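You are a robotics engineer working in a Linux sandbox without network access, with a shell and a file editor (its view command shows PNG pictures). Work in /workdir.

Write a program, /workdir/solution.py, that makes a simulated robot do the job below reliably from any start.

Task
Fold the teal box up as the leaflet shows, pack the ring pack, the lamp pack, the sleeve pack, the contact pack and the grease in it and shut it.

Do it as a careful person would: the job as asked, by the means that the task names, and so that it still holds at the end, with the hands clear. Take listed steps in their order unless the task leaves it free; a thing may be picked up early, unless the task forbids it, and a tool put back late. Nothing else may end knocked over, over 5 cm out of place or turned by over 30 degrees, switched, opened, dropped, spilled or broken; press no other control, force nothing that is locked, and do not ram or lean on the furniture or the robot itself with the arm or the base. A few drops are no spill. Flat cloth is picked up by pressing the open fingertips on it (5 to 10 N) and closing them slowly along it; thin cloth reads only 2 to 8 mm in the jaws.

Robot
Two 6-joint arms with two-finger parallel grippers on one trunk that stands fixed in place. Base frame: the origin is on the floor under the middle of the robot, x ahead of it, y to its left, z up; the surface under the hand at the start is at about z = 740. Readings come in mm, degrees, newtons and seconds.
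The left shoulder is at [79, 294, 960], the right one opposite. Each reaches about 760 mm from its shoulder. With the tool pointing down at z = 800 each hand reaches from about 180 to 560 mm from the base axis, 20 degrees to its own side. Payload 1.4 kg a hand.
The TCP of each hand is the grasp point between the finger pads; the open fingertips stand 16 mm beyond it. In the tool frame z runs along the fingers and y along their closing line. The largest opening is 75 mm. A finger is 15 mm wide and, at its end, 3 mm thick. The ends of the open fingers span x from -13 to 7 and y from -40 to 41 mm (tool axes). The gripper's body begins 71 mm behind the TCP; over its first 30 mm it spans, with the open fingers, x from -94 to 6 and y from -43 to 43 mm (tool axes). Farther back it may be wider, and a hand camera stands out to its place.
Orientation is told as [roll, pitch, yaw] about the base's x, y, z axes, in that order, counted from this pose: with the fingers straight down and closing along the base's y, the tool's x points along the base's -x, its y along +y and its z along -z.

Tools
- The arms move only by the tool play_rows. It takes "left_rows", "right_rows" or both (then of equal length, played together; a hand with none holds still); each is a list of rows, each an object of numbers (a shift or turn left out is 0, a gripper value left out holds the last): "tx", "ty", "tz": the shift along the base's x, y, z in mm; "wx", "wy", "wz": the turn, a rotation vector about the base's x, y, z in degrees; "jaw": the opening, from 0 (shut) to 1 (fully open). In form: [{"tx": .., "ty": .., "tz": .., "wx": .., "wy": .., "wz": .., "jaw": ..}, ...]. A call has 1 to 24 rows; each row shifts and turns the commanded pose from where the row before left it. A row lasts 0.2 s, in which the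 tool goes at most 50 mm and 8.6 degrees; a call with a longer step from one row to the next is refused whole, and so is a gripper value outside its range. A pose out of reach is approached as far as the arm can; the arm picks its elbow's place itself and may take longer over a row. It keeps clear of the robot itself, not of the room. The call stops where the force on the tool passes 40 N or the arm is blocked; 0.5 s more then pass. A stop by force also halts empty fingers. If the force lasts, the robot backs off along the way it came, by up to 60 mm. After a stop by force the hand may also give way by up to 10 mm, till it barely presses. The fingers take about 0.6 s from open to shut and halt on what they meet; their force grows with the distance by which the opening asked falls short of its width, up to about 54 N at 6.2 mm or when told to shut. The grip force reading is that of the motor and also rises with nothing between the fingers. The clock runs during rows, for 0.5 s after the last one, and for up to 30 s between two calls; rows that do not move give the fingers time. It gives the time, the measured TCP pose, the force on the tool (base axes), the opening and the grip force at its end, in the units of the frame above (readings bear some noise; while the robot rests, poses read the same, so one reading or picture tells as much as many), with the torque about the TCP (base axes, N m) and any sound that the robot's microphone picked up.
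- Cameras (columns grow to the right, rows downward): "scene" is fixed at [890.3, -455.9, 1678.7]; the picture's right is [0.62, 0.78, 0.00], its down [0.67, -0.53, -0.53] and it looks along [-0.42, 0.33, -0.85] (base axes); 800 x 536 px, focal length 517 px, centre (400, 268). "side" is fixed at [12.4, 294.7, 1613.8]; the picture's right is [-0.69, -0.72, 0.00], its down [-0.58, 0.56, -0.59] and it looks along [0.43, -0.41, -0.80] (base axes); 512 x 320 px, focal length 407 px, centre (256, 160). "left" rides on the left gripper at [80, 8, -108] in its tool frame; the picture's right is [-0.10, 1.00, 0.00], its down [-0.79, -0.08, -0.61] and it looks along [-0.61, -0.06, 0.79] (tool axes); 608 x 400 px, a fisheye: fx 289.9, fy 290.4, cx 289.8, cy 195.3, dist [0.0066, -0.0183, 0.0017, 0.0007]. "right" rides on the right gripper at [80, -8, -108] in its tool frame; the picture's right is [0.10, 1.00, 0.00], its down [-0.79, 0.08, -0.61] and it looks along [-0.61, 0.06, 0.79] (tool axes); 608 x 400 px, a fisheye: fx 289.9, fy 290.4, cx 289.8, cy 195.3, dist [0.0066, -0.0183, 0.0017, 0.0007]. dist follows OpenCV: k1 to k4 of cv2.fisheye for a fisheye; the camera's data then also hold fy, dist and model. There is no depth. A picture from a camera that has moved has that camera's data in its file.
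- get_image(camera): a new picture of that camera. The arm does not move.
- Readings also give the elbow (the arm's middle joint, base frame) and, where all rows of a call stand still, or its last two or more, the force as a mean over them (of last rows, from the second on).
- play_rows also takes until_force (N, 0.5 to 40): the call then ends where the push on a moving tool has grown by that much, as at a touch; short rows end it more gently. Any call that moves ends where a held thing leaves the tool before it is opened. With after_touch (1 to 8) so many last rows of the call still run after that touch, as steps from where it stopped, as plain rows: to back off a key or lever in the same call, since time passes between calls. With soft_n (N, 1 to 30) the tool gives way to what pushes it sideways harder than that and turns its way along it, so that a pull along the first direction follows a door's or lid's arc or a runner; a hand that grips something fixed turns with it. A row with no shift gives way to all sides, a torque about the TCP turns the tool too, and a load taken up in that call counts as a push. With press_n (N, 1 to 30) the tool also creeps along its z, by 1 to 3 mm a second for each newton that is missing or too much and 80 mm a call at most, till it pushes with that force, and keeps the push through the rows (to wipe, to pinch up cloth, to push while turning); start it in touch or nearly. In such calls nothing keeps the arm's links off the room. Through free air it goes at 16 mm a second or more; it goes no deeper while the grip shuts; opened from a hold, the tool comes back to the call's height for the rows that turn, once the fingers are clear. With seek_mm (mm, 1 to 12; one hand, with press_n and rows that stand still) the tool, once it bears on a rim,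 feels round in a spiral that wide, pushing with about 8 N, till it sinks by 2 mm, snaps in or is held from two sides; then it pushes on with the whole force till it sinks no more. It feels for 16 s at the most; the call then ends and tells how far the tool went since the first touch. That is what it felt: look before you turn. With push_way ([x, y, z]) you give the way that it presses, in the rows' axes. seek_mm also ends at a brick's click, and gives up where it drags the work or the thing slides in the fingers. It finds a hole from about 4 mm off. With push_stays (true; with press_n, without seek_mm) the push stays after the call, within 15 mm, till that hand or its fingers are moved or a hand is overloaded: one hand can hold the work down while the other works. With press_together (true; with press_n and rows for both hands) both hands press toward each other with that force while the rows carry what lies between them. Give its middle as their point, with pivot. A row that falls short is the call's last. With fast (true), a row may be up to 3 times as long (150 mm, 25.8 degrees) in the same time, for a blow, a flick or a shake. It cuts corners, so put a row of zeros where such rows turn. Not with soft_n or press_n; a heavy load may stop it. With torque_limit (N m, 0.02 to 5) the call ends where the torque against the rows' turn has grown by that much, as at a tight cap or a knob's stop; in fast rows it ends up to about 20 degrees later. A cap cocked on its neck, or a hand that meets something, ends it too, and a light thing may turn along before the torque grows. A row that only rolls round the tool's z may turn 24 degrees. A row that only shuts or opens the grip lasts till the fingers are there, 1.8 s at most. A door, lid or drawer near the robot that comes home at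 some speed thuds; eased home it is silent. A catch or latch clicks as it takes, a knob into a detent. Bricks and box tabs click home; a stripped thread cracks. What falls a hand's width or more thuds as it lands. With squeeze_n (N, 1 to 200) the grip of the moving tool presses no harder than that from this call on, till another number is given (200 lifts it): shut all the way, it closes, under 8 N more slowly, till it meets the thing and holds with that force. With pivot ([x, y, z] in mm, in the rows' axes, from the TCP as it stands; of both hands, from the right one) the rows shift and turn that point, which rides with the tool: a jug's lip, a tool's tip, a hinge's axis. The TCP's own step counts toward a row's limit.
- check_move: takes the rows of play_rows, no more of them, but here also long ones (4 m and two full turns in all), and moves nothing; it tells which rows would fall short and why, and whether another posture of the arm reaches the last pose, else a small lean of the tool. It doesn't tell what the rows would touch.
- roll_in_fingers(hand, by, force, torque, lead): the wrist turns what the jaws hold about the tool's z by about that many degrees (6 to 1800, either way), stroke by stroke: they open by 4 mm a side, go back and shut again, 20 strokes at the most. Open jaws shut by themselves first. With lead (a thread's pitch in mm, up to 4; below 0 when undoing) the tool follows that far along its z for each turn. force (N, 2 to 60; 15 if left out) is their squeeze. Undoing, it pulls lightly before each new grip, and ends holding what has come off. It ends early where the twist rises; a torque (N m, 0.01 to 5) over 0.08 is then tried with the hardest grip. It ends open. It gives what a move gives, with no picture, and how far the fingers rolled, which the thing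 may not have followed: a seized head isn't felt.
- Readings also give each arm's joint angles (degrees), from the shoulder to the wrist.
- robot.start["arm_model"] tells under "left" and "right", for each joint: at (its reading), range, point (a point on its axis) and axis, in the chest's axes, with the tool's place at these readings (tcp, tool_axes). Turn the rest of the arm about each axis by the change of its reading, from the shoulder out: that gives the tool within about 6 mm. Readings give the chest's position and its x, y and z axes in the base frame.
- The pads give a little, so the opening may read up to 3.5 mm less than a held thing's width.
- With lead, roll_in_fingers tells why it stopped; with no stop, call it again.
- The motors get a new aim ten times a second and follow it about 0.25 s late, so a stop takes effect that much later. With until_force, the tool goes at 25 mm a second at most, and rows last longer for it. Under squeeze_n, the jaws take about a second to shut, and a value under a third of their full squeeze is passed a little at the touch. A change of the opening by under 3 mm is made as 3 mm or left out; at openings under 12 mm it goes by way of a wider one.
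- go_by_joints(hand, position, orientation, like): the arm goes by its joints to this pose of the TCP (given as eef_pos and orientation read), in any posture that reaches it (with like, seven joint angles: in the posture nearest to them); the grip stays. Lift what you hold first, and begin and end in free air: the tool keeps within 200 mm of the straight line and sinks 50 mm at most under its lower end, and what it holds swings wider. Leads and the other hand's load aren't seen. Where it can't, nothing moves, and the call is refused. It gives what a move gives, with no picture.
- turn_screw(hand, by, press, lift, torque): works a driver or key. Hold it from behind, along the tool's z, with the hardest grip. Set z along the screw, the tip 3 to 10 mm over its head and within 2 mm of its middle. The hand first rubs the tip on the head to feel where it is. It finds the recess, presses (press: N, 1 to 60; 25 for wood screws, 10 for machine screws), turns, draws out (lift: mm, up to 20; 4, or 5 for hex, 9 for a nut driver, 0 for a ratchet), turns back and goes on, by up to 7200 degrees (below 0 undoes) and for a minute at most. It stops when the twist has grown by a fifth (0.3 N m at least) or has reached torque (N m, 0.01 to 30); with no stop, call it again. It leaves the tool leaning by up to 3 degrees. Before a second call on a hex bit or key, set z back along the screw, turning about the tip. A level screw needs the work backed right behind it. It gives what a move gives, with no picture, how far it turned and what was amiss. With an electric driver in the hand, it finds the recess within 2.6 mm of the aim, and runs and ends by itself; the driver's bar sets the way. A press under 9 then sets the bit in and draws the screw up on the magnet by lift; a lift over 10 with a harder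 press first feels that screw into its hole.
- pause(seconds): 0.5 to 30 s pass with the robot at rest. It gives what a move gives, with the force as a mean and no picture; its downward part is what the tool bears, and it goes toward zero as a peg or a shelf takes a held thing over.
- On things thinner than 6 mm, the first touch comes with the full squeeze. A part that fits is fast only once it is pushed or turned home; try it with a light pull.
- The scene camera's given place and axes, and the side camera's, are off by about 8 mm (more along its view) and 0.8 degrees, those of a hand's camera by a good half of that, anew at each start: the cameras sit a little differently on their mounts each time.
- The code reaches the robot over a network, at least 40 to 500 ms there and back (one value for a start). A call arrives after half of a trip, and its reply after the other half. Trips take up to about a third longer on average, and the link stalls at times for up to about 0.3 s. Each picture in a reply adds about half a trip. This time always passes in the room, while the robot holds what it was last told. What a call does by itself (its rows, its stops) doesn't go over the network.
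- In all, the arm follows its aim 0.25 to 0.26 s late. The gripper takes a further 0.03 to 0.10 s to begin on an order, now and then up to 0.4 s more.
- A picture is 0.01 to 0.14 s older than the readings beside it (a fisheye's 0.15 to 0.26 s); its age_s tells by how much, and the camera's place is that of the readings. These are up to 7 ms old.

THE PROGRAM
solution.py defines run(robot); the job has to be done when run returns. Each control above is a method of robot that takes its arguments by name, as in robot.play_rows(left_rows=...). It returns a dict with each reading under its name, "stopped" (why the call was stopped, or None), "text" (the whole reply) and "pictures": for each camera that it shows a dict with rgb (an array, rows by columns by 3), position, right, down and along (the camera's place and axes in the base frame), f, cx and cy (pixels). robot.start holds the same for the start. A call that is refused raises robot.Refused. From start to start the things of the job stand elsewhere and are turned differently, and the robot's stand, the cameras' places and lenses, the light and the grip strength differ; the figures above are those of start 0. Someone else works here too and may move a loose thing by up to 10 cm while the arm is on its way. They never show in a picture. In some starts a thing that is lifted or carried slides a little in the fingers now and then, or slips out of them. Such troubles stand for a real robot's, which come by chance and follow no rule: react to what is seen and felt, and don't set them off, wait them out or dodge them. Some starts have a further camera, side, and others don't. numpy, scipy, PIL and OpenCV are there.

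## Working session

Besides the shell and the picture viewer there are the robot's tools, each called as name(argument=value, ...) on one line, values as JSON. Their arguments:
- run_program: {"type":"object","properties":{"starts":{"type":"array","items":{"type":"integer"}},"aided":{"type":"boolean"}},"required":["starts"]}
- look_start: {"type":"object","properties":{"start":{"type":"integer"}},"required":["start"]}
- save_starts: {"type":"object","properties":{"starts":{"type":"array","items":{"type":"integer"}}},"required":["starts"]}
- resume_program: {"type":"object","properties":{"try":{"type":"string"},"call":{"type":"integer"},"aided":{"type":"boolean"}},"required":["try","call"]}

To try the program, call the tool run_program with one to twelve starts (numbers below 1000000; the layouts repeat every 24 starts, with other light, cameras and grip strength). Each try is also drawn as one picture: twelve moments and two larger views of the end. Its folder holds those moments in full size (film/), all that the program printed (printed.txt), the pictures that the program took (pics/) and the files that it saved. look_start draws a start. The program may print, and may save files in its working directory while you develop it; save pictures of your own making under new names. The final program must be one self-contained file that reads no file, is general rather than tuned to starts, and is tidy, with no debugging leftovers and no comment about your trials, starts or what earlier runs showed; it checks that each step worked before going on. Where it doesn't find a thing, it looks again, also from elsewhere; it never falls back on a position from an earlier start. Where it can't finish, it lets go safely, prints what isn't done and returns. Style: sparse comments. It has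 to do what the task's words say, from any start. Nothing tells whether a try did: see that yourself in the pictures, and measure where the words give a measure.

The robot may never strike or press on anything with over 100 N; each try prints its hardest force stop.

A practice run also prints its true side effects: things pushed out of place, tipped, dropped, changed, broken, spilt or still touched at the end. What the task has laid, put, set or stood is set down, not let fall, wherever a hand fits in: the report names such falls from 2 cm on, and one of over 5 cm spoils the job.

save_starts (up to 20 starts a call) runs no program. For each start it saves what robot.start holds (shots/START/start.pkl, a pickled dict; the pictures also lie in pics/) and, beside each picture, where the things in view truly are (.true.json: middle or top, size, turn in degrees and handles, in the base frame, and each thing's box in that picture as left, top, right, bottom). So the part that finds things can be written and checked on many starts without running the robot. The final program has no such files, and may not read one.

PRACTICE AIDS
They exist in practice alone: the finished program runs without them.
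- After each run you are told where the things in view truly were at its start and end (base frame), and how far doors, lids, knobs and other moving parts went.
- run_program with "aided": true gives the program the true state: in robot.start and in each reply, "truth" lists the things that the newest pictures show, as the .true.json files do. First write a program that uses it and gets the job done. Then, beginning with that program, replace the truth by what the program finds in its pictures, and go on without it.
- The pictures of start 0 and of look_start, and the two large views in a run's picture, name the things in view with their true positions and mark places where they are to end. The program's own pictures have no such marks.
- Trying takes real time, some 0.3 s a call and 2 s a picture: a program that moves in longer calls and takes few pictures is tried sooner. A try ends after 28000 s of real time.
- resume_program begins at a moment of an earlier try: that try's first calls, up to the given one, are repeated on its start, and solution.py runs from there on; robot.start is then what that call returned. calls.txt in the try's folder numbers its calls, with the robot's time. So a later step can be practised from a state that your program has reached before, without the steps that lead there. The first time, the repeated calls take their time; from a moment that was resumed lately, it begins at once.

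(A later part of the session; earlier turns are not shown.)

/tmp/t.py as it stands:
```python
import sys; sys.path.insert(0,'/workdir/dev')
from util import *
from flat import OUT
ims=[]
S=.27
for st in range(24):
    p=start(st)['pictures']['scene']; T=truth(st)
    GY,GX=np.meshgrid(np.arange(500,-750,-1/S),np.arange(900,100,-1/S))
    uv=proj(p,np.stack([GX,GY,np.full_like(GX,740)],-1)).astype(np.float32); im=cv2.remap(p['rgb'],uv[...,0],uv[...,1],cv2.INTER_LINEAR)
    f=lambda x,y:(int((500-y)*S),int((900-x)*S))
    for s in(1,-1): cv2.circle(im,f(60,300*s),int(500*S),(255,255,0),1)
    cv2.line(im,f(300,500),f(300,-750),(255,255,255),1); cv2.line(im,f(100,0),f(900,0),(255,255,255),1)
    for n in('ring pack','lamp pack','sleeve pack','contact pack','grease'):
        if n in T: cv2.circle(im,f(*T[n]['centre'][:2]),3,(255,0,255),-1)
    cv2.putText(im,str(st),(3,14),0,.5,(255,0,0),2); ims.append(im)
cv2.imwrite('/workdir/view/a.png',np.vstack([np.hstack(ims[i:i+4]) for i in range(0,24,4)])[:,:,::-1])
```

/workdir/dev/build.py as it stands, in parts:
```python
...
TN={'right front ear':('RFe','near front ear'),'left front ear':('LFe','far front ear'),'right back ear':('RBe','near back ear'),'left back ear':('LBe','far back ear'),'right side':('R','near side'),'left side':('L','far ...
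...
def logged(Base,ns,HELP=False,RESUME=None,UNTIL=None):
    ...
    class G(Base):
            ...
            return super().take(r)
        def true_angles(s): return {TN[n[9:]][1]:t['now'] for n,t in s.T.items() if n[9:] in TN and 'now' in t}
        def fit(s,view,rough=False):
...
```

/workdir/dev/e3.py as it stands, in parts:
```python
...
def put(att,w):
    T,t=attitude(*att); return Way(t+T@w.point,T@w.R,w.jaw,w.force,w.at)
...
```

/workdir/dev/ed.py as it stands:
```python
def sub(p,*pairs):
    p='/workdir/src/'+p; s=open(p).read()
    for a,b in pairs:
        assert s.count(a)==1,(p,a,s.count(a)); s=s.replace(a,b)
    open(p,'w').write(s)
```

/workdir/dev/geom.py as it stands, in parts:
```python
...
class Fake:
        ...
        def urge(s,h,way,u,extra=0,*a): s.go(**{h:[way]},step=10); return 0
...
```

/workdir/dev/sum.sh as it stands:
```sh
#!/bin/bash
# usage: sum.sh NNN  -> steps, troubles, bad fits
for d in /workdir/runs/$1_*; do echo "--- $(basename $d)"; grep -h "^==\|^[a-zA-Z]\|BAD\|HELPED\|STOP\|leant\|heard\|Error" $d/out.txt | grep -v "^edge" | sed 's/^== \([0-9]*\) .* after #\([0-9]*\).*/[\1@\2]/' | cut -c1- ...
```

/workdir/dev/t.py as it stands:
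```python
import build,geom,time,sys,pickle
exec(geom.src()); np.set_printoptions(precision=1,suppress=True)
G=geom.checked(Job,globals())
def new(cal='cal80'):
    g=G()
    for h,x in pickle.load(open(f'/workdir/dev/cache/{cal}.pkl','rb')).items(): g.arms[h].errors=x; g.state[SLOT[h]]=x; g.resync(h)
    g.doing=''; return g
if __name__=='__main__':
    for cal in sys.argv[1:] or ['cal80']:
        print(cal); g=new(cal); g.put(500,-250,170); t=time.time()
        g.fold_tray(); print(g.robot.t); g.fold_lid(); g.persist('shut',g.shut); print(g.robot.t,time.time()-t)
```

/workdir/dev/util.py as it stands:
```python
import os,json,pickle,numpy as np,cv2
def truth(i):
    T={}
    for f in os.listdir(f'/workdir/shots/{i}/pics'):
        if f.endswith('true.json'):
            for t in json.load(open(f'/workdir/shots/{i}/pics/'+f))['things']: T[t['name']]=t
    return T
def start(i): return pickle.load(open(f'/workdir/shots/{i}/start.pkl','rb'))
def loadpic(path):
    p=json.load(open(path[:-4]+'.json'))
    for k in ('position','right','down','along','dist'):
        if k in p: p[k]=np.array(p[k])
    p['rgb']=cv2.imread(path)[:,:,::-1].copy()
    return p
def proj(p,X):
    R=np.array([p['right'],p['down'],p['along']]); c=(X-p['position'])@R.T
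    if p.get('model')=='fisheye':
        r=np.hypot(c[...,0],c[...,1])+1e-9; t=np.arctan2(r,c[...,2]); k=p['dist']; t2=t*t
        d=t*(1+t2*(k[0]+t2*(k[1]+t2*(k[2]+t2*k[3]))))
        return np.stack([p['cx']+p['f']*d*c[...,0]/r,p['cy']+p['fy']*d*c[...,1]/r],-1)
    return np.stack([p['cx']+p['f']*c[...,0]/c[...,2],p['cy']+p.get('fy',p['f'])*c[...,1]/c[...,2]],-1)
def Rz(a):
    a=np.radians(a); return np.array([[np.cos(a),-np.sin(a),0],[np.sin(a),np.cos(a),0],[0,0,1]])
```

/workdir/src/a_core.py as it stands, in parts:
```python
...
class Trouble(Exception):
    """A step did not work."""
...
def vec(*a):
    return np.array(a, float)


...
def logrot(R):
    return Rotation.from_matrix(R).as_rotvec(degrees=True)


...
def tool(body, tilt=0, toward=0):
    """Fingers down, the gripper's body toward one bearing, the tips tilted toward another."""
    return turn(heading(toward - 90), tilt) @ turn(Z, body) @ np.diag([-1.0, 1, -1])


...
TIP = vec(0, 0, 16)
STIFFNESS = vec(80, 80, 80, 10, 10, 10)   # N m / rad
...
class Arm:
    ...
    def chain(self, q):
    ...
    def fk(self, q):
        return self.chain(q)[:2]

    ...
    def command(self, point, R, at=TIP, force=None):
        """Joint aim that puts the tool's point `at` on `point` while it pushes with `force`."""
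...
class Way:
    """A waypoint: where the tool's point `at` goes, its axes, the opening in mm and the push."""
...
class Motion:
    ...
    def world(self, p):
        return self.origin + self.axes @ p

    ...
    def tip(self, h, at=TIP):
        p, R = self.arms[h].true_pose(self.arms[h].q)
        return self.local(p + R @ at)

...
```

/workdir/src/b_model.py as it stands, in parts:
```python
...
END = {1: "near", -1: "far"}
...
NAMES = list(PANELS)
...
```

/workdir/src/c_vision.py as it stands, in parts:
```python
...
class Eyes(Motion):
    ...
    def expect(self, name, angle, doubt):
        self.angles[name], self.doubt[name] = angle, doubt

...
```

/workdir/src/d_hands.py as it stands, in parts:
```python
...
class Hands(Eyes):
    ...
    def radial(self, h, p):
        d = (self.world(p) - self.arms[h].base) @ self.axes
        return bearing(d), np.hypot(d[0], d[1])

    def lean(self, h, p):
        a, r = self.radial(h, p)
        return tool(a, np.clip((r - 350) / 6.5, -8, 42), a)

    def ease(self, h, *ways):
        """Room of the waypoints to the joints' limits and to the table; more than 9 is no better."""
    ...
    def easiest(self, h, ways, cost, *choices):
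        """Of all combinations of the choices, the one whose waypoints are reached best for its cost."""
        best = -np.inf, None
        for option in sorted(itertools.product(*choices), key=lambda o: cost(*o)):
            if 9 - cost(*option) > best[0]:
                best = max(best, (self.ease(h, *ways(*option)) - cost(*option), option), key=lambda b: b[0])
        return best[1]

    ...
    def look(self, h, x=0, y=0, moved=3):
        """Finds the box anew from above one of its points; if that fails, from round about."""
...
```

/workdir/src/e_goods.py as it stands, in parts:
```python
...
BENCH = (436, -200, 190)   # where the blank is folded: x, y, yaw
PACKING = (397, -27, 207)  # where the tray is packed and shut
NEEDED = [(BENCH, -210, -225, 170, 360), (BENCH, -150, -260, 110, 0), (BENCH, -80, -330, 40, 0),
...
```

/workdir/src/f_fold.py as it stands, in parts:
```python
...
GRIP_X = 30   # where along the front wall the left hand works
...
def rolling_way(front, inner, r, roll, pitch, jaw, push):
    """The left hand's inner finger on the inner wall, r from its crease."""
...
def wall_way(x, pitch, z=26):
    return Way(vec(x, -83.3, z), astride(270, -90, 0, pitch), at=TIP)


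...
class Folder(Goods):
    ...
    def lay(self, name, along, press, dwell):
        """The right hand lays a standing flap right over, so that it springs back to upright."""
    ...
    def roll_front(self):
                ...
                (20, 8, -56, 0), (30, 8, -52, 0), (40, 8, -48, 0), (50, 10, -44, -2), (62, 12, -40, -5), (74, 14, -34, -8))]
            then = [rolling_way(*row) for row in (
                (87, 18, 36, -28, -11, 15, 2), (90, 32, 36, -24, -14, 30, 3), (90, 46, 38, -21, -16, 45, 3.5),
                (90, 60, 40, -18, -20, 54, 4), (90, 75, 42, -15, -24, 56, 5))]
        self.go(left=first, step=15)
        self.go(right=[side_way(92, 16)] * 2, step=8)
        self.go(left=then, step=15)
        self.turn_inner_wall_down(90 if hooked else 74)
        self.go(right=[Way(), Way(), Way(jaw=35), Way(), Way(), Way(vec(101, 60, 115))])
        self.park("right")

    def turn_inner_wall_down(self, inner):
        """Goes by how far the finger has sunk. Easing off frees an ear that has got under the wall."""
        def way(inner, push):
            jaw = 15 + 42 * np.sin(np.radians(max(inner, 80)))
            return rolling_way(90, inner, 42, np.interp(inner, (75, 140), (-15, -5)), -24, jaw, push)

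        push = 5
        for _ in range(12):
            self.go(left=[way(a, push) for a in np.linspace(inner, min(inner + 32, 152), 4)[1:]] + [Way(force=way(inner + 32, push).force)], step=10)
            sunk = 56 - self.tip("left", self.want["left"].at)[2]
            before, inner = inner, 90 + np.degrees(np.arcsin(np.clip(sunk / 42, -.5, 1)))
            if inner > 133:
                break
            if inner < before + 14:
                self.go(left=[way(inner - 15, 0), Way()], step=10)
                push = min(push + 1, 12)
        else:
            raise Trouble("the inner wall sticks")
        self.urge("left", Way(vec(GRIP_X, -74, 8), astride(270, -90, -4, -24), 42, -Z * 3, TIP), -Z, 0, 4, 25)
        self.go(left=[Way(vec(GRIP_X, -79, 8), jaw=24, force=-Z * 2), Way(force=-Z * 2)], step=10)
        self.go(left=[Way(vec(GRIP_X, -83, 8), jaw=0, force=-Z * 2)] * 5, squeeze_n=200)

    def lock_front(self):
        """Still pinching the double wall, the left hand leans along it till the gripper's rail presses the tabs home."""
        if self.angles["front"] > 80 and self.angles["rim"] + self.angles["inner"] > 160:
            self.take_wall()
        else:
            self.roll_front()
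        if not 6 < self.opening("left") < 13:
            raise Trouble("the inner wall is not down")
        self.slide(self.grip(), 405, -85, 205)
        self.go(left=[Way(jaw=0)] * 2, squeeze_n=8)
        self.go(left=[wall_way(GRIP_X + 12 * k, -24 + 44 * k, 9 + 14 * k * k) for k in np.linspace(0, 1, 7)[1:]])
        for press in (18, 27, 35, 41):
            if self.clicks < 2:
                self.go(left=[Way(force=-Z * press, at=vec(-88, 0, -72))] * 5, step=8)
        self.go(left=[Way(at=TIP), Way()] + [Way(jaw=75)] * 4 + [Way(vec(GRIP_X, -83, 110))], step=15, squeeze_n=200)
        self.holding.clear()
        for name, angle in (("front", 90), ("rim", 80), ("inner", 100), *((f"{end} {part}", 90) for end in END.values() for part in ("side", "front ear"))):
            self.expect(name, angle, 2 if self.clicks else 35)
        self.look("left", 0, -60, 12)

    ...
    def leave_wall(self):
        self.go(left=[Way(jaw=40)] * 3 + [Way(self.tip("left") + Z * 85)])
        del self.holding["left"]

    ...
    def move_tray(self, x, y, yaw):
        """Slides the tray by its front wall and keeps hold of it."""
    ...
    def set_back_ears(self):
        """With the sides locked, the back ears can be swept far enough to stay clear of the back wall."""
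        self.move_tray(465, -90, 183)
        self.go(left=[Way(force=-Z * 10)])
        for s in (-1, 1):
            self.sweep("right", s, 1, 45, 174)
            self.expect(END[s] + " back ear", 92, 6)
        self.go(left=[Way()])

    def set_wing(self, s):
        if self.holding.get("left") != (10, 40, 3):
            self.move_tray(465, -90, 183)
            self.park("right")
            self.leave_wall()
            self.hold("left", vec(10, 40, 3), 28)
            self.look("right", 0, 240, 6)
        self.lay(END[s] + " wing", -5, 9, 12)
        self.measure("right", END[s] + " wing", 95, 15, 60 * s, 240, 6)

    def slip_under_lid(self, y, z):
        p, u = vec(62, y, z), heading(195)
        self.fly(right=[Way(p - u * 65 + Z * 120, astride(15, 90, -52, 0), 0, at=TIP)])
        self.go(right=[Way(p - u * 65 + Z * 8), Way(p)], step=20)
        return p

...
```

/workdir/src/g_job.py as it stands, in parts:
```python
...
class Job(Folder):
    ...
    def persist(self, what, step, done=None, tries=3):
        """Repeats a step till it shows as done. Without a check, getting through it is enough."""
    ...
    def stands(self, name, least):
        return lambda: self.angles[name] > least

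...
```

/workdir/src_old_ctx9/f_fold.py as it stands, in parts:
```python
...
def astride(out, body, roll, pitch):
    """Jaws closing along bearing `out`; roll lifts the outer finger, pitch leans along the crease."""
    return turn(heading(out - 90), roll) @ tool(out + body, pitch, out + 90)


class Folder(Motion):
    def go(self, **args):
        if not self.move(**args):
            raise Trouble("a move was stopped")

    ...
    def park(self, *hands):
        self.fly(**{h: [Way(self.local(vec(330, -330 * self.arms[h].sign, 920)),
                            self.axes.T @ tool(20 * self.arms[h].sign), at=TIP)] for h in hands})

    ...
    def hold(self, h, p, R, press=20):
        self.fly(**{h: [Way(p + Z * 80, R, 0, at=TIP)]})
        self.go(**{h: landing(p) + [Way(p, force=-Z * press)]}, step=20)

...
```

```bash
cd /workdir; cut -c1-200 runs/072_*/out.txt | tail -n +20 | head -120
```

```text
#168 turn_inner_wall_down t=321 l[32 -77 6] e[2 2 -2] F[-2 4 1] o24/4 | F=89 I=95 LFe=90 L=88
#169 turn_inner_wall_down t=322 l[32 -84 6] e[2 -1 -2] F[-4 6 2] o9/55 | 429,-210,187 F=90 T=70 I=110
#170 roll_front t=324 r[105 58 115] e[4 -2 0] F[0 -1 -3] o35/0 | 429,-209,187 t2 z744 B=-2 T=71 I=109
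#171 park t=327 r[119 75 189] e[2 0 -1] F[4 0 -3] o35/0 | 
#172 slide t=330 l[74 -200 8] e[5 -2 0] F[0 1 1] o8/55 | 394,-85,204 t2 z744 B=-3 T=70 I=111
#173 lock_front t=331 l[34 -86 8] e[4 -3 0] F[0 3 0] o9/10 | 394,-85,204 t1 z744 T=69
#174 lock_front t=333 l[40 -82 26] e[-2 1 3] F[3 -2 2] o9/11 | 400,-89,205 t7 z753 
#175 lock_front t=336 l[-68 -85 67] e[3 -2 -8] F[0 0 14] o9/10 | 397,-87,204 t1 z744 B=0 T=70
#176 lock_front t=338 ['heard: click, click'] l[-68 -86 64] e[3 -2 -11] F[1 -1 22] o9/10 | 397,-87,204 R=91 T=80 I=100 L=89
#177 lock_front t=342 l[32 -84 105] e[2 -1 -5] F[3 -4 -2] o75/0 | 396,-86,204 T=79
#178 look t=345 l[25 -127 173] e[2 1 -2] F[0 1 1] o75/0 | 
 fit left ok 180/0 e[-0.3 -2.4 0.3] 
== 11 bending the near wing after #179 real 5
#180 look t=347 l[25 -128 173] e[2 0 -2] F[-1 2 -1] o75/0 | 
 fit left ok 176/1 e[-0.3 -2.7 0.4] 
#182 take_wall t=350 l[43 -82 106] e[1 1 2] F[0 -2 0] o44/0 | 
#183 take_wall t=351 l[29 -80 31] e[4 3 5] F[-2 6 -1] o44/0 | B=-1
#184 take_wall t=353 l[28 -81 30] e[3 2 4] F[-1 1 0] o9/55 | 397,-89,204 B=0 T=78 I=102
#185 slide t=355 l[6 -33 29] e[2 1 3] F[1 -3 1] o9/55 | 422,-135,193 I=103
#186 look t=357 r[71 152 178] e[1 -1 3] F[-1 0 1] o35/0 | 
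 fit right ok 230/0 e[2.2 -2.8 -0.1] 
#188 bend t=358 l[13 -93 67] e[1 -1 1] F[8 -7 0] o9/54 | 433,-128,193 t21 z788 
#189 bend t=361 r[128 225 183] e[1 -1 0] F[-3 3 2] o64/0 | 
#190 bend t=362 r[96 233 135] e[2 -2 2] F[1 0 2] o64/0 | Lid=4
#191 bend t=365 r[80 228 144] e[2 -3 3] F[1 -1 0] o2/55 | 437,-125,194 t20 z787 Rw=36 Lid=7 T=77
#192 bend t=368 l[36 -88 42] e[2 -1 2] F[-2 7 -1] o9/55 r[86 237 35] e[-3 -3 7] F[6 -2 4] o2/55 | 421,-133,192 t10 z760 Rw=121 Lid=1
#193 bend t=371 r[135 240 66] e[2 1 0] F[-1 2 -2] o30/0 | 422,-132,193 t10 z760 Rw=61 Lid=3
#194 bend t=372 r[136 239 107] e[1 -1 1] F[0 0 -3] o30/0 | 421,-132,193 t10 z760 I=104
#195 bend t=373 l[32 -85 29] e[5 2 3] F[4 -7 1] o9/55 | 420,-136,192 
#196 look t=376 r[124 208 175] e[2 -1 0] F[0 0 -1] o30/0 | 421,-136,192 
 fit right ok 260/2 e[0.5 -1.3 0.6] RBe:53/62 Rw:73/61
== 12 bending the flap after #197 real 8
#198 slide t=379 l[-53 -183 28] e[3 5 2] F[-1 1 0] o9/55 | 438,-36,164 
#199 look t=381 r[31 189 175] e[1 -1 0] F[1 1 -2] o30/0 | 
 fit right ok 206/1 e[6.4 3.2 -0.9] RBe:54/62 Rw:72/61 HELPED
#201 bend t=383 l[27 -97 28] e[-1 1 4] F[-4 0 1] o9/55 | 443,-28,164 t19 z770 Lid=4
#202 bend t=385 r[5 341 189] e[1 0 1] F[-1 0 0] o64/0 | 443,-27,164 t19 z770 
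#203 bend t=386 r[3 310 142] e[3 1 4] F[1 0 1] o64/0 | 
#204 bend t=388 r[3 301 148] e[3 7 1] F[0 4 2] o2/54 | 442,-28,164 t19 z770 Lid=5 Flap=42 T=76
#205 bend t=392 l[27 -88 29] e[-1 3 3] F[-2 1 0] o9/55 r[2 276 29] e[2 -11 -1] F[5 2 3] o2/55 | 442,-32,165 t2 z745 Lid=4 Flap=133
#206 bend t=395 r[4 318 80] e[4 0 0] F[2 -1 -2] o30/0 | 442,-33,165 t2 z745 Flap=67
#207 bend t=396 r[8 319 120] e[4 0 0] F[1 0 -2] o30/0 | 442,-33,164 t2 z745 
#208 bend t=397 l[28 -89 29] e[0 1 3] F[2 -1 0] o9/55 | 442,-30,164 
#209 look t=399 r[35 271 176] e[2 0 1] F[-1 -1 -2] o30/0 | 
 fit right ok 254/8 e[0.8 -2.4 0.3] 
== 13 bending the far wing after #210 real 12
#211 slide t=401 l[-23 -83 30] e[2 2 4] F[2 0 0] o9/55 | 458,-42,141 t1 z743 
#212 look t=403 r[20 203 178] e[3 2 3] F[0 1 -1] o30/0 | 
 fit right ok 195/1 e[1.3 -0.2 0.1] RBe:41/62
#214 bend t=405 l[68 -83 73] e[-1 3 3] F[-3 -1 0] o9/55 | 435,-25,140 t45 z812 
#215 bend t=407 r[-69 258 217] e[3 3 1] F[-4 -4 1] o64/0 | 
#216 bend t=408 r[-64 241 162] e[1 1 4] F[1 3 1] o64/0 | 
#217 bend t=411 r[-46 244 163] e[0 4 4] F[-2 1 3] o2/55 | 435,-25,139 t43 z812 Lid=-3 Lw=39
#218 bend t=415 l[29 -85 33] e[-2 3 4] F[4 1 0] o9/55 r[-77 237 65] e[2 1 2] F[-1 -2 4] o2/55 | 459,-44,141 t8 z759 Lw=135
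#219 bend t=418 r[-106 232 112] e[4 2 -1] F[0 0 -2] o30/0 | 458,-40,140 t7 z756 Lid=-1 Lw=68
#220 bend t=419 r[-103 233 151] e[2 1 -1] F[4 3 -3] o30/0 | 
#221 bend t=420 l[27 -86 31] e[-3 0 5] F[1 0 0] o9/55 | 461,-40,140 t1 z744 
#222 look t=422 r[-31 267 177] e[2 2 2] F[-1 -1 1] o30/0 | 
 fit right ok 215/1 e[1.2 -2.4 0.2] RBe:52/62 F:83/90
== 14 creasing the back ears after #223 real 14
#224 slide t=426 l[42 -2 30] e[-7 1 4] F[1 0 0] o9/55 | 465,-95,183 t1 z743 I=105
#225 look t=427 r[76 172 177] e[5 -1 2] F[3 0 0] o30/0 | 
 fit right ok 238/4 e[1.7 -2.3 -0.1] 
#227 set_back_ears t=428 l[30 -88 28] e[-5 2 2] F[-1 1 10] o9/55 | 466,-94,183 
#228 sweep t=431 r[-95 133 100] e[3 -2 4] F[7 -2 0] o0/43 | B=-1
#229 sweep t=436 r[-93 45 21] e[-1 0 5] F[2 1 0] o0/42 | 468,-93,184 LBe=172 L=88
#230 sweep t=439 r[-93 135 102] e[5 0 1] F[10 -2 -1] o0/42 | LBe=93
#231 sweep t=441 r[100 132 98] e[2 -2 2] F[-6 1 -1] o0/42 | 
#232 sweep t=446 r[92 48 19] e[0 3 3] F[-6 2 1] o0/42 | 465,-93,183 RBe=172 R=88 B=0 L=89
#233 sweep t=449 r[102 134 100] e[4 0 -1] F[5 -1 -1] o0/42 | RBe=94
#234 set_back_ears t=450 l[31 -87 29] e[-4 3 3] F[-3 2 0] o9/55 | 
== 15 creasing the far wing after #234 real 17
#235 park t=452 r[150 195 189] e[3 -1 -1] F[0 1 -1] o0/42 | 
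#236 leave_wall t=454 l[31 -89 111] e[0 -2 -2] F[7 -6 -2] o40/0 | T=75 I=104
#237 hold t=457 l[9 41 100] e[-1 1 2] F[4 -6 -1] o0/42 | 
#238 hold t=460 l[14 34 4] e[4 -6 1] F[-6 6 12] o0/42 | 462,-90,182 
#239 look t=462 r[74 228 179] e[3 -2 4] F[-4 0 2] o0/42 | 
 fit right ok 256/0 e[3.8 -2.3 0.6] 
#241 lay t=465 r[-139 235 101] e[4 0 4] F[5 0 0] o0/42 | 
#242 lay t=468 r[-114 236 34] e[-2 1 2] F[-3 -1 -1] o0/42 | Lid=1 Lw=78
#243 lay t=470 r[-78 237 30] e[4 2 -2] F[1 1 1] o0/42 | Lid=0 Lw=120
#244 lay t=471 r[-65 235 19] e[4 0 -4] F[-2 0 1] o0/42 | Lw=147
#245 lay t=476 r[-58 234 5] e[10 -1 -3] F[0 0 9] o0/42 | Lw=172
#246 lay t=479 r[-129 235 99] e[3 0 -2] F[0 0 -2] o0/42 | Lw=98
#247 look t=482 r[13 231 175] e[2 -1 0] F[0 0 0] o0/42 | 
 fit right ok 142/0 e[4.4 0.5 -0.6] 
== 16 creasing the near wing after #248 real 19
#249 lay t=485 r[145 234 98] e[3 -1 1] F[-4 0 1] o0/43 | 
#250 lay t=488 r[119 234 33] e[7 -1 1] F[4 0 1] o0/42 | Rw=62
#251 lay t=489 r[89 234 32] e[7 -1 0] F[-2 2 -2] o0/42 | 463,-89,183 Rw=99
#252 lay t=490 r[84 234 32] e[10 -1 1] F[2 0 1] o0/42 | 464,-88,184 Rw=100
#253 lay t=491 r[72 234 21] e[11 -1 -1] F[5 0 1] o0/42 | 467,-83,187 Rw=98
#254 lay t=496 r[87 234 0] e[22 -1 -8] F[1 0 4] o0/42 | 467,-82,187 Rw=84
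#255 lay t=499 r[137 235 101] e[5 0 0] F[1 -2 -3] o0/42 | Rw=61
#256 look t=502 r[134 230 174] e[3 -2 -1] F[0 -1 -1] o0/42 | 
 fit right ok 246/4 e[2.3 -1.4 1.3] Rw:103/61 Lw:108/98
#258 lay t=505 r[144 233 99] e[2 -2 2] F[5 -1 0] o0/42 | 
#259 lay t=507 r[121 236 32] e[9 1 1] F[4 0 2] o0/42 | Rw=70 L=88
#260 lay t=509 r[91 235 31] e[9 0 0] F[8 -2 1] o0/42 | Rw=115
#261 lay t=510 r[86 234 31] e[13 -1 -1] F[7 1 2] o0/42 | 468,-81,187 Rw=119
#262 lay t=510 r[82 234 30] e[14 -1 -1] F[5 -1 1] o0/42 | 468,-81,188 Rw=123
#263 lay t=511 r[71 234 20] e[16 -1 -3] F[7 0 2] o0/42 | Rw=149
#264 lay t=517 r[69 236 5] e[7 1 -2] F[-2 1 8] o0/42 | 468,-80,188 Rw=172
#265 lay t=519 r[136 233 101] e[4 -2 -1] F[1 0 -2] o0/42 | Rw=98
#266 look t=522 r[133 223 174] e[3 -2 -1] F[0 0 -1] o0/41 | 
 fit right ok 267/1 e[1.3 -1.3 0.1] 
== 17 raising the back wall after #267 real 22
#268 rise t=525 l[19 47 104] e[2 3 -6] F[-3 3 -1] o0/43 | 467,-81,187 
#269 look t=526 l[49 -107 170] e[0 5 -5] F[-2 3 1] o0/42 | 
 fit left ok 220/7 e[4.6 -1.2 0.2] 
#271 take_wall t=529 l[43 -82 107] e[1 1 3] F[5 -7 0] o44/0 | 
#272 take_wall t=530 l[26 -80 31] e[1 3 5] F[-3 3 1] o44/0 | 
#273 take_wall t=532 l[26 -81 30] e[1 3 4] F[-1 1 1] o9/55 | 468,-86,187 I=106
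#274 slide t=534 l[115 -128 31] e[-3 6 5] F[-3 2 3] o9/55 | 399,-32,207 T=74
#275 look t=536 r[72 153 175] e[2 -4 0] F[2 0 -1] o0/42 | 399,-31,207 
 fit right ok 275/2 e[0.7 -1.4 0. ] Rw:107/98
#277 raise_back t=538 l[23 -92 31] e[-1 5 7] F[0 0 5] o9/55 | 397,-27,207 t19 z769 Lid=1
#278 slip_under_lid t=541 r[126 234 136] e[2 -3 0] F[-2 5 -1] o0/42 | Rw=90 Lid=-1
#279 slip_under_lid t=543 r[66 217 19] e[4 -3 3] F[1 0 1] o0/42 | B=-4
#280 raise_back t=545 l[21 -81 31] e[-4 9 5] F[-1 -2 7] o9/56 r[67 217 37] e[5 -3 -4] F[1 0 -2] o0/42 | 405,-32,209 t3 z746 Lid=11
```

```bash
cd /workdir && cut -c1-200 runs/072_*/out.txt | tail -n +140; for r in 050 051 052 053 054 055 056 058 063 065; do echo -n "$r: "; grep -o "t=[0-9]*\| T=[0-9]*\| I=[0-9]*" runs/${r}_*/out.txt | tr '\n' ' ' | grep -o "t=[0-9]*\(  [TI]=[0-9]*\)\+" | tr '\n' ';' | cut -c1-420; echo; done
```

```text
#281 raise_back t=550 r[50 78 134] e[-5 12 8] F[0 4 1] o0/42 | 405,-29,209 t2 z744 Lid=10
#282 raise_back t=552 r[49 78 134] e[-6 12 8] F[1 4 2] o0/42 | 405,-29,209 t1 z744 
#283 raise_back t=556 l[24 -87 31] e[-1 2 5] F[0 -2 2] o8/55 r[152 267 148] e[2 -3 -2] F[0 -3 -1] o0/42 | 398,-27,207 Flap=66
#284 park t=559 r[185 205 190] e[2 -2 0] F[3 -1 -2] o0/42 | I=107
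#285 leave_wall t=561 l[24 -86 114] e[0 1 -2] F[-1 -2 -3] o40/0 | T=73 I=106
#286 look t=564 l[21 -49 177] e[-1 -1 2] F[1 -3 -1] o40/0 | 
 fit left ok 138/2 e[-3.1 -3.1 0.3] Rw:100/90 B:39/-4
#288 look t=566 l[26 -125 176] e[1 2 1] F[-1 3 1] o40/0 | Lid=2
 fit left ok 172/1 e[-1. -1.6 0.7] B:38/-4
#290 take_wall t=568 l[43 -84 106] e[2 -1 2] F[1 -6 0] o44/0 | 
#291 take_wall t=570 l[25 -81 30] e[0 2 4] F[1 -2 2] o44/0 | 
#292 take_wall t=572 l[25 -82 28] e[0 2 2] F[0 0 0] o8/55 | 398,-29,207 I=108
#293 raise_back t=573 l[25 -90 29] e[0 2 3] F[-1 1 3] o8/55 | 396,-24,207 t18 z769 T=72
#294 slip_under_lid t=576 r[127 234 138] e[2 -3 2] F[-1 1 3] o0/42 | 
#295 slip_under_lid t=579 r[64 217 19] e[2 -3 3] F[2 -1 -2] o0/42 | B=38
#296 raise_back t=581 l[26 -84 28] e[1 -1 2] F[-2 0 6] o8/55 r[63 218 43] e[1 -2 2] F[-1 1 -1] o0/42 | 398,-25,207 
#297 raise_back t=586 r[50 77 134] e[-5 11 8] F[0 4 1] o0/42 | 399,-25,208 Lid=10
#298 raise_back t=588 r[50 77 134] e[-5 11 8] F[1 4 0] o0/42 | 
#299 raise_back t=592 l[25 -84 28] e[0 -1 2] F[0 -1 1] o8/55 r[152 267 149] e[2 -3 -1] F[-2 -1 -3] o0/42 | 398,-25,208 
#300 park t=595 r[187 207 190] e[2 -2 0] F[3 0 -2] o0/43 | 399,-25,208 
#301 leave_wall t=597 l[25 -85 111] e[0 -1 -2] F[0 -1 -3] o40/0 | 399,-25,207 T=70 I=109
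#302 look t=600 l[21 -49 176] e[-1 -1 1] F[0 -2 -1] o40/0 | 
 fit left ok 137/0 e[-2.7 -2.9 0.6] Rw:99/90 I:101/109
HALTED
050: t=249  I=99  T=80;t=260  I=98  T=82;t=266  I=97;t=270  I=99  T=81;t=273  T=80;t=276  I=100  T=81;t=285  T=80;

051: 
052: t=297  I=100  T=80;t=378  I=101;

053: t=344  I=100  T=80;t=395  I=99;

054: t=408  I=99  T=80;t=414  I=101;t=421  I=100;t=430  T=79;

055: t=415  I=101  T=80;t=451  I=100;t=468  I=99;

056: t=457  I=100  T=80;

058: t=530  I=100  T=80;

063: t=458  I=99  T=80;t=462  I=100;t=467  I=99;

065: t=459  T=80;t=461  I=99;
```

```bash
cd /workdir/dev && cat > t5.py <<'EOF'
from t import *
g=new('cal104'); m=g.arms['left']
def give(p,R,F):
    q=m.command(g.world(p),g.axes@R); P0,Rr,P,A=m.chain(q); gv=np.degrees(np.cross(A,P0+Rr@TIP-P)@(-Z*F)/1000/STIFFNESS)
    return round(np.linalg.norm(m.fk(q+gv)[0]-P0)),gv.round(0),round(g.ease('left',Way(p,R,force=-Z*F,at=TIP)))
for place in [(465,-90,183),(440,-50,188),(430,-20,190)]:
    g.put(*place)
    for p in (vec(10,40,3),vec(50,30,3)):
        a,r=g.radial('left',p); print(place,p,round(r),give(p,g.lean('left',p),28),[give(p,tool(a,t,a),28)[::2] for t in (10,16,22,28)])
EOF
python3 t5.py; grep -n "hold\|lay" ../runs/053_start80/out.txt | cut -c1-150 | head -8; grep -n "hold" e3.py
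```

```text
(465, -90, 183) [10. 40.  3.] 586 (211, array([ 0., 11.,  7., 17.,  1., -0.]), 9) [(116, -31), (136, -17), (160, -4), (183, 9)]
(465, -90, 183) [50. 30.  3.] 553 (182, array([ 0., 11.,  6., 13.,  1., -0.]), 9) [(116, -15), (136, -2), (153, 9), (172, 9)]
(440, -50, 188) [10. 40.  3.] 542 (174, array([ 0., 10.,  6., 12.,  1., -0.]), 9) [(116, -9), (134, 3), (150, 9), (169, 9)]
(440, -50, 188) [50. 30.  3.] 511 (148, array([ 0., 10.,  6.,  8.,  1., -0.]), 9) [(112, 6), (124, 9), (140, 9), (158, 9)]
(430, -20, 190) [10. 40.  3.] 515 (151, array([ 0., 10.,  6.,  9.,  1., -0.]), 9) [(114, 3), (125, 9), (141, 9), (160, 9)]
(430, -20, 190) [50. 30.  3.] 484 (127, array([ 0.,  9.,  5.,  5.,  1., -0.]), 9) [(103, 9), (115, 9), (131, 9), (150, 9)]
2:#139 hold t=346 l[7 39 80] e[-3 -1 -3] F[-3 3 0] o0/42 | 467,-90,182 B=-1 LBe=78
4:lay 9.0 [90, 20, 0]
5:#141 lay t=352 r[-142 235 88] e[0 0 1] F[10 0 -1] o0/42 | 465,-88,182 Lw=70
12:lay 10.736473243230686 [90, 0, 0]
13:#148 lay t=371 r[-1 347 90] e[-1 -1 3] F[8 -3 -1] o0/42 | 465,-88,182 
20:lay 12.0 [90, -10, 0]
21:#155 lay t=388 r[142 235 86] e[0 0 0] F[-4 1 0] o0/42 | 465,-88,182 
```

```bash
cd /workdir/dev && cat > /tmp/e.py <<'EOF'
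from ed import sub
s=open('/workdir/src/f_fold.py').read()
i=s.index('    def turn_inner_wall_down'); j=s.index('    def lock_front')
s=s[:i]+'''    def turn_inner_wall_down(self, inner):
        """Goes by how far the finger has sunk. Easing off frees an ear that has got under the wall."""
        def way(inner, push, r=42):
            return rolling_way(90, inner, r, np.interp(inner, (75, 140), (-15, -5)), -24, 15 + r * np.sin(np.radians(inner)), push)

        for push in range(5, 14):
            self.go(left=[way(inner + more, push) for more in (7, 14, 21, 28, 28)], step=10)
            sunk = 56 - self.tip("left", self.want["left"].at)[2]
            inner = 90 + np.degrees(np.arcsin(np.clip(sunk / 42, -.4, .9)))
            if inner > 110:
                break
            self.go(left=[way(inner - 15, 0), Way()], step=10)
        else:
            raise Trouble("the inner wall sticks")
        # Pressed close to the rim, it is the rim that takes the crease; its spring would else lift the tabs.
        self.go(left=[way(105, 3), way(85, 0), way(80, 0, 28), way(70, 0, 13), way(70, 0, 13)], step=10)
        self.go(left=[way(95, push, 13) for push in (3, 6, 9, 12, 12, 12, 12, 12, 15, 15, 15, 15, 18, 18, 18, 18)], step=10)
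        self.urge("left", Way(vec(GRIP_X, -78, 8), astride(270, -90, -4, -24), 34, -Z * 3, TIP), -Z, 0, 4, 25)
        self.go(left=[Way(vec(GRIP_X, -83, 8), jaw=0, force=-Z * 2)] * 5, squeeze_n=200)

'''+s[j:]
i=s.index('    def set_wing(self'); j=s.index('    def slip_under_lid')
s=s[:i]+'''    def set_wings(self):
        self.move_tray(*CREASING)
        self.park("right")
        self.leave_wall()
        p = vec(45, 25, 3)
        a = self.radial("left", p)[0]
        tilt, = self.easiest("left", lambda tilt: [Way(p + Z * up, tool(a, tilt, a), at=TIP) for up in (0, 95)],
                             lambda tilt: tilt / 2, range(6, 31, 4))
        self.hold("left", p, 28, tool(a, tilt, a))
        for s in (-1, 1):
            name = END[s] + " wing"
            if self.angles[name] <= 84:
                self.look("right", 0, 240, 6)
                self.lay(name, -5, 9, 12)
                self.expect(name, 85, 25)
        self.park("right")
        self.look("left", 40, 130, 8)

'''+s[j:]
open('/workdir/src/f_fold.py','w').write(s)
sub('f_fold.py',('self.move_tray(465, -90, 183)','self.move_tray(*CREASING)'),
('''        self.go(left=[Way(at=TIP), Way()] + [Way(jaw=75)]''','''        self.go(left=[Way(force=self.axes.T @ self.want["left"].force)] * 24)
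        self.go(left=[Way(at=TIP), Way()] + [Way(jaw=75)]'''),
('''        self.go(right=[Way(), Way(), Way(jaw=35), Way(), Way(), Way(vec(101, 60, 115))])
        self.park("right")
''','''        self.go(right=[Way(), Way(), Way(jaw=35), Way(), Way(), Way(vec(101, 60, 115)), Way(vec(101, 170, 150))])
'''))
sub('e_goods.py',('PACKING = ','CREASING = (440, -40, 188)  # where the back ears and the wings are creased\nPACKING = '))
sub('g_job.py',('''        for s in (-1, 1):
            self.persist(f"creasing the {END[s]} wing", lambda: self.set_wing(s), self.stands(END[s] + " wing", 84))
''','''        self.persist("creasing the wings", self.set_wings, lambda: min(self.angles["near wing"], self.angles["far wing"]) > 84)
'''))
sub('../dev/build.py',("if n[9:] in TN and 'now' in t}","if n[9:] in TN and 'now' in t and n in s.seen}"))
EOF
PYTHONPATH=. python3 /tmp/e.py; cat > t5.py <<'EOF'
from t import *
import t
for place in [(440,-40,188),(445,-30,183),(450,-20,178),(435,-20,190)]:
    t.CREASING=place; g=new('cal104'); print(place); g.put(*place)
    g.angles.update({n:90 for n in NAMES[1:] if 'side' in n or 'ear' in n or n=='front'},rim=80,inner=100,flap=67); g.angles['near wing']=g.angles['far wing']=65
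    g.set_back_ears(); g.set_wings()
    m=g.arms['left']; p=vec(45,25,3); a,r=g.radial('left',p); print(round(r),g.easiest("left", lambda tilt: [Way(p + Z * up, tool(a, tilt, a), at=TIP) for up in (0, 95)],lambda tilt: tilt / 2, range(6, 31, 4)))
EOF
python3 t5.py
```

```text
(440, -40, 188)
  /sweep:1238 body 2 rRw
  /sweep:1240 body 2 rRw
  /hold:719 body 1 lR
  /rise:727 body 1 lRFe
503 (14,)
(445, -30, 183)
  /sweep:1238 body 2 rLw
  /sweep:1240 body 2 rLw
  /sweep:1238 body 2 rRw
  /sweep:1240 body 2 rRw
  /hold:719 body 2 lR
  /rise:727 body 2 lR
494 (14,)
(450, -20, 178)
  /sweep:1238 body 2 rLw
  /sweep:1240 body 2 rLw
  /sweep:1238 body 2 rRw
  /sweep:1240 body 2 rRw
  /hold:719 body 1 lR
  /rise:727 body 2 lR
486 (10,)
(435, -20, 190)
  /sweep:1238 body 2 rRw
  /sweep:1240 body 2 rRw
  /hold:719 body 1 lR
  /rise:727 body 1 lR
486 (10,)
```

```bash
cd /workdir; python3 dev/build.py HELP=True "RESUME=('069_start32',10)"
```

```text
(no output)
```

resume_program(try="069_start32", call=149, aided=true)

```text
start 32: the program ran to its end; ended at 493 s after 115 calls; force stops 0; side effects: none; picture: runs/073_start32/film.png
truly, at the start (base frame, mm): teal box middle [505.0, 21.0, 741.0], turned 161.0 degrees; ring pack middle [612.0, 309.0, 750.0], turned -54.0 degrees; teal box inside top [505.0, 19.0, 743.0], turned 161.0 degrees; lamp pack middle [536.0, 373.0, 751.0], turned -38.0 degrees; sleeve pack middle [393.0, 244.0, 750.0], turned -137.0 degrees; contact pack middle [462.0, 310.0, 749.0], turned 155.0 degrees; grease middle [301.0, 219.0, 750.0], turned -89.0 degrees; teal box right back ear middle [347.0, -43.0, 741.0], turned to 0.0 degrees (shut 90.0, open 0.0); teal box right side middle [384.0, 63.0, 741.0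], turned to 0.0 degrees (shut 90.0, open 0.0); teal box right lid wing middle [320.0, -152.0, 741.0], turned to 0.0 degrees (shut 90.0, open 0.0); teal box back wall middle [468.0, -86.0, 741.0], turned to -0.0 degrees (shut 90.0, open 0.0); teal box right front ear middle [422.0, 169.0, 741.0], turned to -0.0 degrees (shut 90.0, open 0.0); teal box lid middle [432.0, -188.0, 741.0], turned to 0.0 degrees (shut 90.0, open 0.0); green patch lead middle [287.0, 473.0, 743.0]; green patch plug middle [405.0, 439.0, 745.0], turned -78.0 degrees; teal box front wall middle [543.0, 128.0, 741.0], turned to -0.0 degrees (shut 90.0, open 0.0)
truly, at the end (base frame, mm): teal box middle [438.0, -226.0, 742.0], turned -168.0 degrees; ring pack middle [612.0, 309.0, 750.0], turned -54.0 degrees; teal box inside top [438.0, -228.0, 743.0], turned -168.0 degrees; lamp pack middle [536.0, 373.0, 751.0], turned -38.0 degrees; sleeve pack middle [393.0, 244.0, 750.0], turned -137.0 degrees; contact pack middle [462.0, 310.0, 749.0], turned 155.0 degrees; grease middle [301.0, 219.0, 750.0], turned -89.0 degrees; teal box right side middle [336.0, -247.0, 768.0], turned to 84.5 degrees (shut 90.0, open 0.0); teal box right back ear middle [381.0, -337.0, 770.0], turned to 62.0 degrees (shut 90.0, open 0.0); teal box right front ear middle [347.0, -156.0, 771.0], turned to 82.0 degrees (shut 90.0, open 0.0); teal box back wall middle [461.0, -337.0, 742.0], turned to -0.0 degrees (shut 90.0, open 0.0); teal box inner wall middle [411.0, -97.0, 812.0], turned to 9.5 degrees (shut 90.0, open 0.0); green patch plug middle [405.0, 439.0, 745.0], turned -78.0 degrees; teal box right lid wing middle [368.0, -470.0, 748.0], turned to 0.1 degrees (shut 90.0, open 0.0); teal box wall top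 middle [413.0, -105.0, 784.0], turned to 18.1 degrees (shut 90.0, open 0.0); teal box front wall middle [417.0, -124.0, 761.0], turned to 47.4 degrees (shut 90.0, open 0.0)
truly, parts that move: teal box right back ear turns from 90 (shut) to 0 (open) degrees: 0 at the start, 0 to 62.4 on the way, 62 at the end; teal box right side turns from 90 (shut) to 0 (open) degrees: 0 at the start, 0 to 92 on the way, 84.5 at the end; teal box right lid wing turns from 90 (shut) to 0 (open) degrees: 0 at the start, 0 to 0.1 on the way, 0.1 at the end; teal box back wall turns from 90 (shut) to 0 (open) degrees: -0 at the start, -0.6 to -0 on the way, -0 at the end; teal box right front ear turns from 90 (shut) to 0 (open) degrees: -0 at the start, -0 to 91.9 on the way, 82 at the end; teal box lid turns from 90 (shut) to 0 (open) degrees: 0 at the start, 0 to 4.7 on the way, 4.5 at the end; teal box front wall turns from 90 (shut) to 0 (open) degrees: -0 at the start, -0 to 90.5 on the way, 47.4 at the end; teal box left back ear turns from 90 (shut) to 0 (open) degrees: 55.4 at the start, 55.1 to 55.4 on the way, 55.2 at the end
```

```bash
cd /workdir; cut -c1-200 runs/073_*/out.txt | sed -n 13,32p; dev/sum.sh 073; grep -o " T=[0-9]*" runs/073_*/out.txt | tr -d '\n'
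```

```text
#161 roll_front t=308 l[31 -38 73] e[1 2 5] F[4 -10 5] o57/0 | RFe=90 F=90 T=61 I=14 LFe=111 L=79
#162 turn_inner_wall_down t=310 l[30 -37 64] e[0 2 17] F[3 -3 7] o57/0 | T=65 I=21 LFe=114 L=83
#163 turn_inner_wall_down t=312 l[29 -42 78] e[-1 1 1] F[-2 1 1] o53/0 | T=57 I=15 LFe=96
#164 turn_inner_wall_down t=314 l[29 -45 39] e[-1 -5 -4] F[-4 7 4] o54/1 | F=89 T=74 I=45 LFe=92 L=87
#165 turn_inner_wall_down t=317 l[30 -66 67] e[0 2 4] F[-1 1 2] o27/0 | F=88 T=55 I=27 LFe=89 L=86
#166 turn_inner_wall_down t=323 STOP stopped in row 24 (left hand): the arm was blocked; the commanded pose l[26 -63 45] e[-4 4 -10] F[-2 2 -1] o28/3 | 433,-211,186 R=91 B=-1 T=87 I=45 L=89
rolling the front wall over: stopped in row 24 (left hand): the arm was blocked; the commanded pose is now the measured one
#167 let_go t=324 l[27 -77 41] e[0 0 0] F[0 0 1] o28/3 | 432,-211,186 
#168 let_go t=326 l[42 -100 98] e[1 -15 -12] F[4 -8 -2] o75/0 | R=92 B=0 RFe=88 F=50 T=48 I=26 LFe=78
#169 let_go t=327 r[103 34 31] e[0 0 -1] F[0 1 0] o2/55 | 
#170 let_go t=330 r[107 45 105] e[5 -1 -5] F[-1 0 -4] o75/0 | R=85 RFe=83 L=78
#171 park t=333 l[43 -532 185] e[0 -13 -5] F[-3 1 0] o75/0 | 
#172 restate t=334 | 
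#173 park t=336 r[119 75 184] e[3 0 -6] F[0 1 -2] o75/0 | 
#174 restate t=337 | 
#175 look t=340 l[57 -152 180] e[0 -1 5] F[1 -2 -1] o75/0 | 
 fit left ok 242/13 e[0.1 3.6 0.6] RBe:51/62 RFe:31/83 F:58/50 T:24/48 I:44/26 LFe:60/78
#177 look t=342 r[69 123 175] e[-1 -1 0] F[-2 -1 0] o75/0 | 
 fit right ok 203/15 e[0.8 0.3 0.4] T:80/48 I:46/26
#179 look t=344 r[75 41 176] e[-1 1 1] F[1 0 0] o75/0 | 
--- 073_start32
[10@149] #166 turn_inner_wall_down t=323 STOP stopped in row 24 (left hand): the arm was blocked; the commanded pose l[26 -63 45] e[-4 4 -1 rolling the front wall over: stopped in row 24 (left hand): the arm was blocked; the commanded pose is now the measured one rolling the front wall over: the inner wall is not down rolling the front wall over: a pose was out of reach Not done: rolling the front wall over (it failed every time), and all that comes after it. 
 T=5 T=22 T=61 T=65 T=57 T=74 T=55 T=87 T=48 T=50 T=48 T=46 T=31 T=46 T=55 T=23 T=47 T=52 T=53 T=54 T=2 T=17 T=28 T=33 T=28 T=20 T=52 T=22 T=42 T=44 T=45 T=46 T=4 T=3 T=18
```

```bash
cd /workdir && cut -c1-190 runs/073_*/out.txt | sed -n 33,62p; cd dev; cat > t5.py <<'EOF'
from t import *
g=new('cal104'); m=g.arms['left']
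def give(w):
    R=g.axes@w.R; q=m.command(g.world(w.point),R,w.at); q1=m.command(g.world(w.point),R,w.at,g.axes@w.force)
    a,b=m.fk(q),m.fk(q1); return (b[0]-a[0]).round(),round(np.linalg.norm(b[0]-a[0])),round(np.linalg.norm(logrot(b[1]@a[1].T))),(q1-q).round(0)
g.put(430,-210,187)
for f in (9,12,15,18): print(f,give(rolling_way(90,95,13,-12,-24,28,f)))
g.put(400,-88,204)
for f in (27,35,41): w=wall_way(42,20,23); print('rail',f,give(Way(w.point+w.R@(vec(-88,0,-72)-TIP),w.R,force=-Z*f,at=vec(-88,0,-72))))
g.put(465,-90,183); p=vec(10,40,3); print(give(Way(p,g.lean('left',p),force=-Z*28,at=TIP)))
g.put(436,-200,190); p=vec(0,-170,3); print(give(Way(p,g.lean('left',p),force=-Z*24,at=TIP)))
EOF
python3 t5.py; grep -h "blocked" ../runs/*/out.txt | cut -c1-170 | head
```

```text
 fit right ok 198/1 e[1.5 -0.8 0.7] T:69/48
#181 roll_front t=347 l[30 -249 106] e[0 1 -4] F[-2 3 -3] o75/0 r[108 61 99] e[0 1 -1] F[-2 0 0] o45/0 | 
#182 roll_front t=349 l[30 -240 48] e[0 0 3] F[-1 0 1] o75/0 r[102 35 29] e[-1 0 0] F[-5 1 -1] o45/0 | 
#183 roll_front t=350 r[104 35 29] e[1 0 -1] F[-1 1 0] o2/55 | 430,-211,186 R=86 F=48 LFe=77
#184 roll_front t=353 l[30 -136 13] e[0 -1 3] F[0 -1 2] o75/0 | RFe=85 F=57 T=50 LFe=79
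#185 roll_front t=355 l[31 -136 14] e[1 -3 -6] F[-1 0 -1] o75/0 r[107 36 27] e[4 1 -3] F[1 0 12] o2/55 | 
#186 roll_front t=357 l[28 -97 38] e[-2 3 1] F[2 -6 0] o75/0 | RFe=88 F=74 T=48 LFe=84 L=73
#187 roll_front t=358 r[103 36 27] e[3 1 -3] F[0 0 12] o2/55 | R=92 RFe=89
#188 roll_front t=360 l[29 -89 38] e[-1 -2 -1] F[4 -12 0] o59/16 | 430,-213,186 F=80 T=46 I=43 LFe=102 L=75
#189 turn_inner_wall_down t=363 l[26 -42 46] e[-4 1 10] F[-3 4 6] o55/24 | T=31 I=63 L=77
#190 turn_inner_wall_down t=365 l[35 -49 43] e[5 -11 -14] F[-1 3 -1] o57/0 | F=65 T=46 I=30 LFe=81 L=73
#191 turn_inner_wall_down t=368 l[40 -83 6] e[10 -35 -22] F[1 -2 2] o46/0 | 429,-212,186 RFe=88 F=46 T=55 I=33 LFe=71 L=72
#192 turn_inner_wall_down t=371 l[36 -80 44] e[6 -11 -18] F[-5 7 -3] o24/1 | 429,-213,186 RFe=89 F=64 T=23 I=17 LFe=78 L=69
#193 turn_inner_wall_down t=376 l[45 -103 16] e[15 -36 -39] F[0 -2 8] o28/3 | RFe=88 F=34 T=47 I=29 LFe=64
#194 turn_inner_wall_down t=377 l[45 -103 16] e[15 -36 -39] F[1 -2 8] o28/3 | 
#195 turn_inner_wall_down t=379 l[45 -113 14] e[15 -35 6] F[5 -10 9] o34/3 | RFe=92 F=32 T=52
#196 turn_inner_wall_down t=380 l[45 -113 14] e[15 -35 13] F[3 -8 11] o34/3 | 
#197 turn_inner_wall_down t=381 l[45 -113 14] e[15 -35 19] F[3 -7 13] o34/3 | T=53
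#198 turn_inner_wall_down t=382 l[45 -113 13] e[15 -35 25] F[4 -8 15] o34/3 | T=54
#199 turn_inner_wall_down t=383 l[41 -87 41] e[11 -4 33] F[3 -4 13] o2/55 | 429,-214,186 RFe=90 F=86 T=2 I=1 LFe=88 L=66
#200 roll_front t=386 r[102 169 150] e[1 -1 0] F[2 -2 -1] o35/0 | 429,-214,185 
rolling the front wall over: the inner wall is not down
#201 let_go t=388 l[41 -87 43] e[0 0 2] F[0 0 0] o2/55 | 430,-214,185 
#202 let_go t=390 l[56 -91 103] e[1 -2 -7] F[-2 2 -1] o75/0 | 434,-240,187 R=82 RFe=80 F=49 T=17 I=10 LFe=68
#203 let_go t=391 r[102 170 150] e[0 0 0] F[0 0 -1] o35/0 | 
#204 let_go t=393 r[102 170 150] e[0 0 0] F[-1 0 1] o75/0 | 
#205 park t=396 l[41 -518 187] e[-2 2 -3] F[-4 1 1] o75/0 | 
#206 restate t=396 | 
#207 park t=399 r[114 76 189] e[1 1 -1] F[1 -1 -2] o75/0 | 
#208 restate t=400 | 
9 (array([-25.,  37., -44.]), 63, 11, array([-0.,  3.,  2.,  5.,  0., -1.]))
12 (array([-34.,  50., -56.]), 83, 14, array([-0.,  5.,  3.,  7.,  1., -1.]))
15 (array([-42.,  62., -67.]), 100, 18, array([-0.,  6.,  4.,  8.,  1., -1.]))
18 (array([-42.,  63., -67.]), 101, 18, array([-0.,  6.,  4.,  8.,  1., -1.]))
rail 27 (array([-36.,  24., -70.]), 82, 10, array([ 0.,  9.,  4., -3., -1., -0.]))
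rail 35 (array([-45.,  31., -84.]), 100, 12, array([ 0., 11.,  5., -4., -1., -0.]))
rail 41 (array([-45.,  31., -84.]), 100, 12, array([ 0., 11.,  5., -4., -1., -0.]))
(array([-51.,  55., -72.]), 104, 16, array([ 0.,  5.,  3.,  8.,  0., -0.]))
(array([-54.,  51., -67.]), 100, 15, array([ 0.,  7.,  4.,  4.,  1., -0.]))
#4 roll t=10 stopped in row 2 (left hand): the arm was blocked (hand on something outside); the commanded pose is now the measured one ['stops so far: 1'] l[  43.7 -162.1
#6 hold t=18 stopped in row 17 (left hand): the arm was blocked (hand on something outside); the commanded pose is now the measured one ['stops so far: 1'] l[-8 -65 6] e[
#6 hold t=19 stopped in row 17 (left hand): the arm was blocked (hand on something outside); the commanded pose is now the measured one ['stops so far: 1'] l[-7 -64 6] e[
#9 go t=24 stopped in row 2 (right hand): the arm was blocked (hand on something outside); the commanded pose is now the measured one ['stops so far: 1'] r[-102 53 6] e[-
#11 go t=26 stopped in row 2 (right hand): the arm was blocked (hand on something outside); the commanded pose is now the measured one ['stops so far: 1'] r[-108 54 8] e[
#11 go t=28 stopped in row 2 (right hand): the arm was blocked (hand on something outside); the commanded pose is now the measured one ['stops so far: 1'] r[-108 52 9] e[
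#119 bend t=300 stopped in row 6 (right hand): the arm was blocked; the commanded pose is now the measured one ['the right forearm leant on something, up to 12 N', 'stops
#120 go t=302 stopped in row 3 (right hand): the arm was blocked; the commanded pose is now the measured one ['the right forearm leant on something, up to 31 N', 'stops s
#249 lay t=515 STOP stopped in row 17 (right hand): the arm was blocked (hand on something outside); the commanded pose is now the measured one ['stops so far: 1'] r[-98 
creasing the far side: stopped in row 17 (right hand): the arm was blocked (hand on something outside); the commanded pose is now the measured one
```

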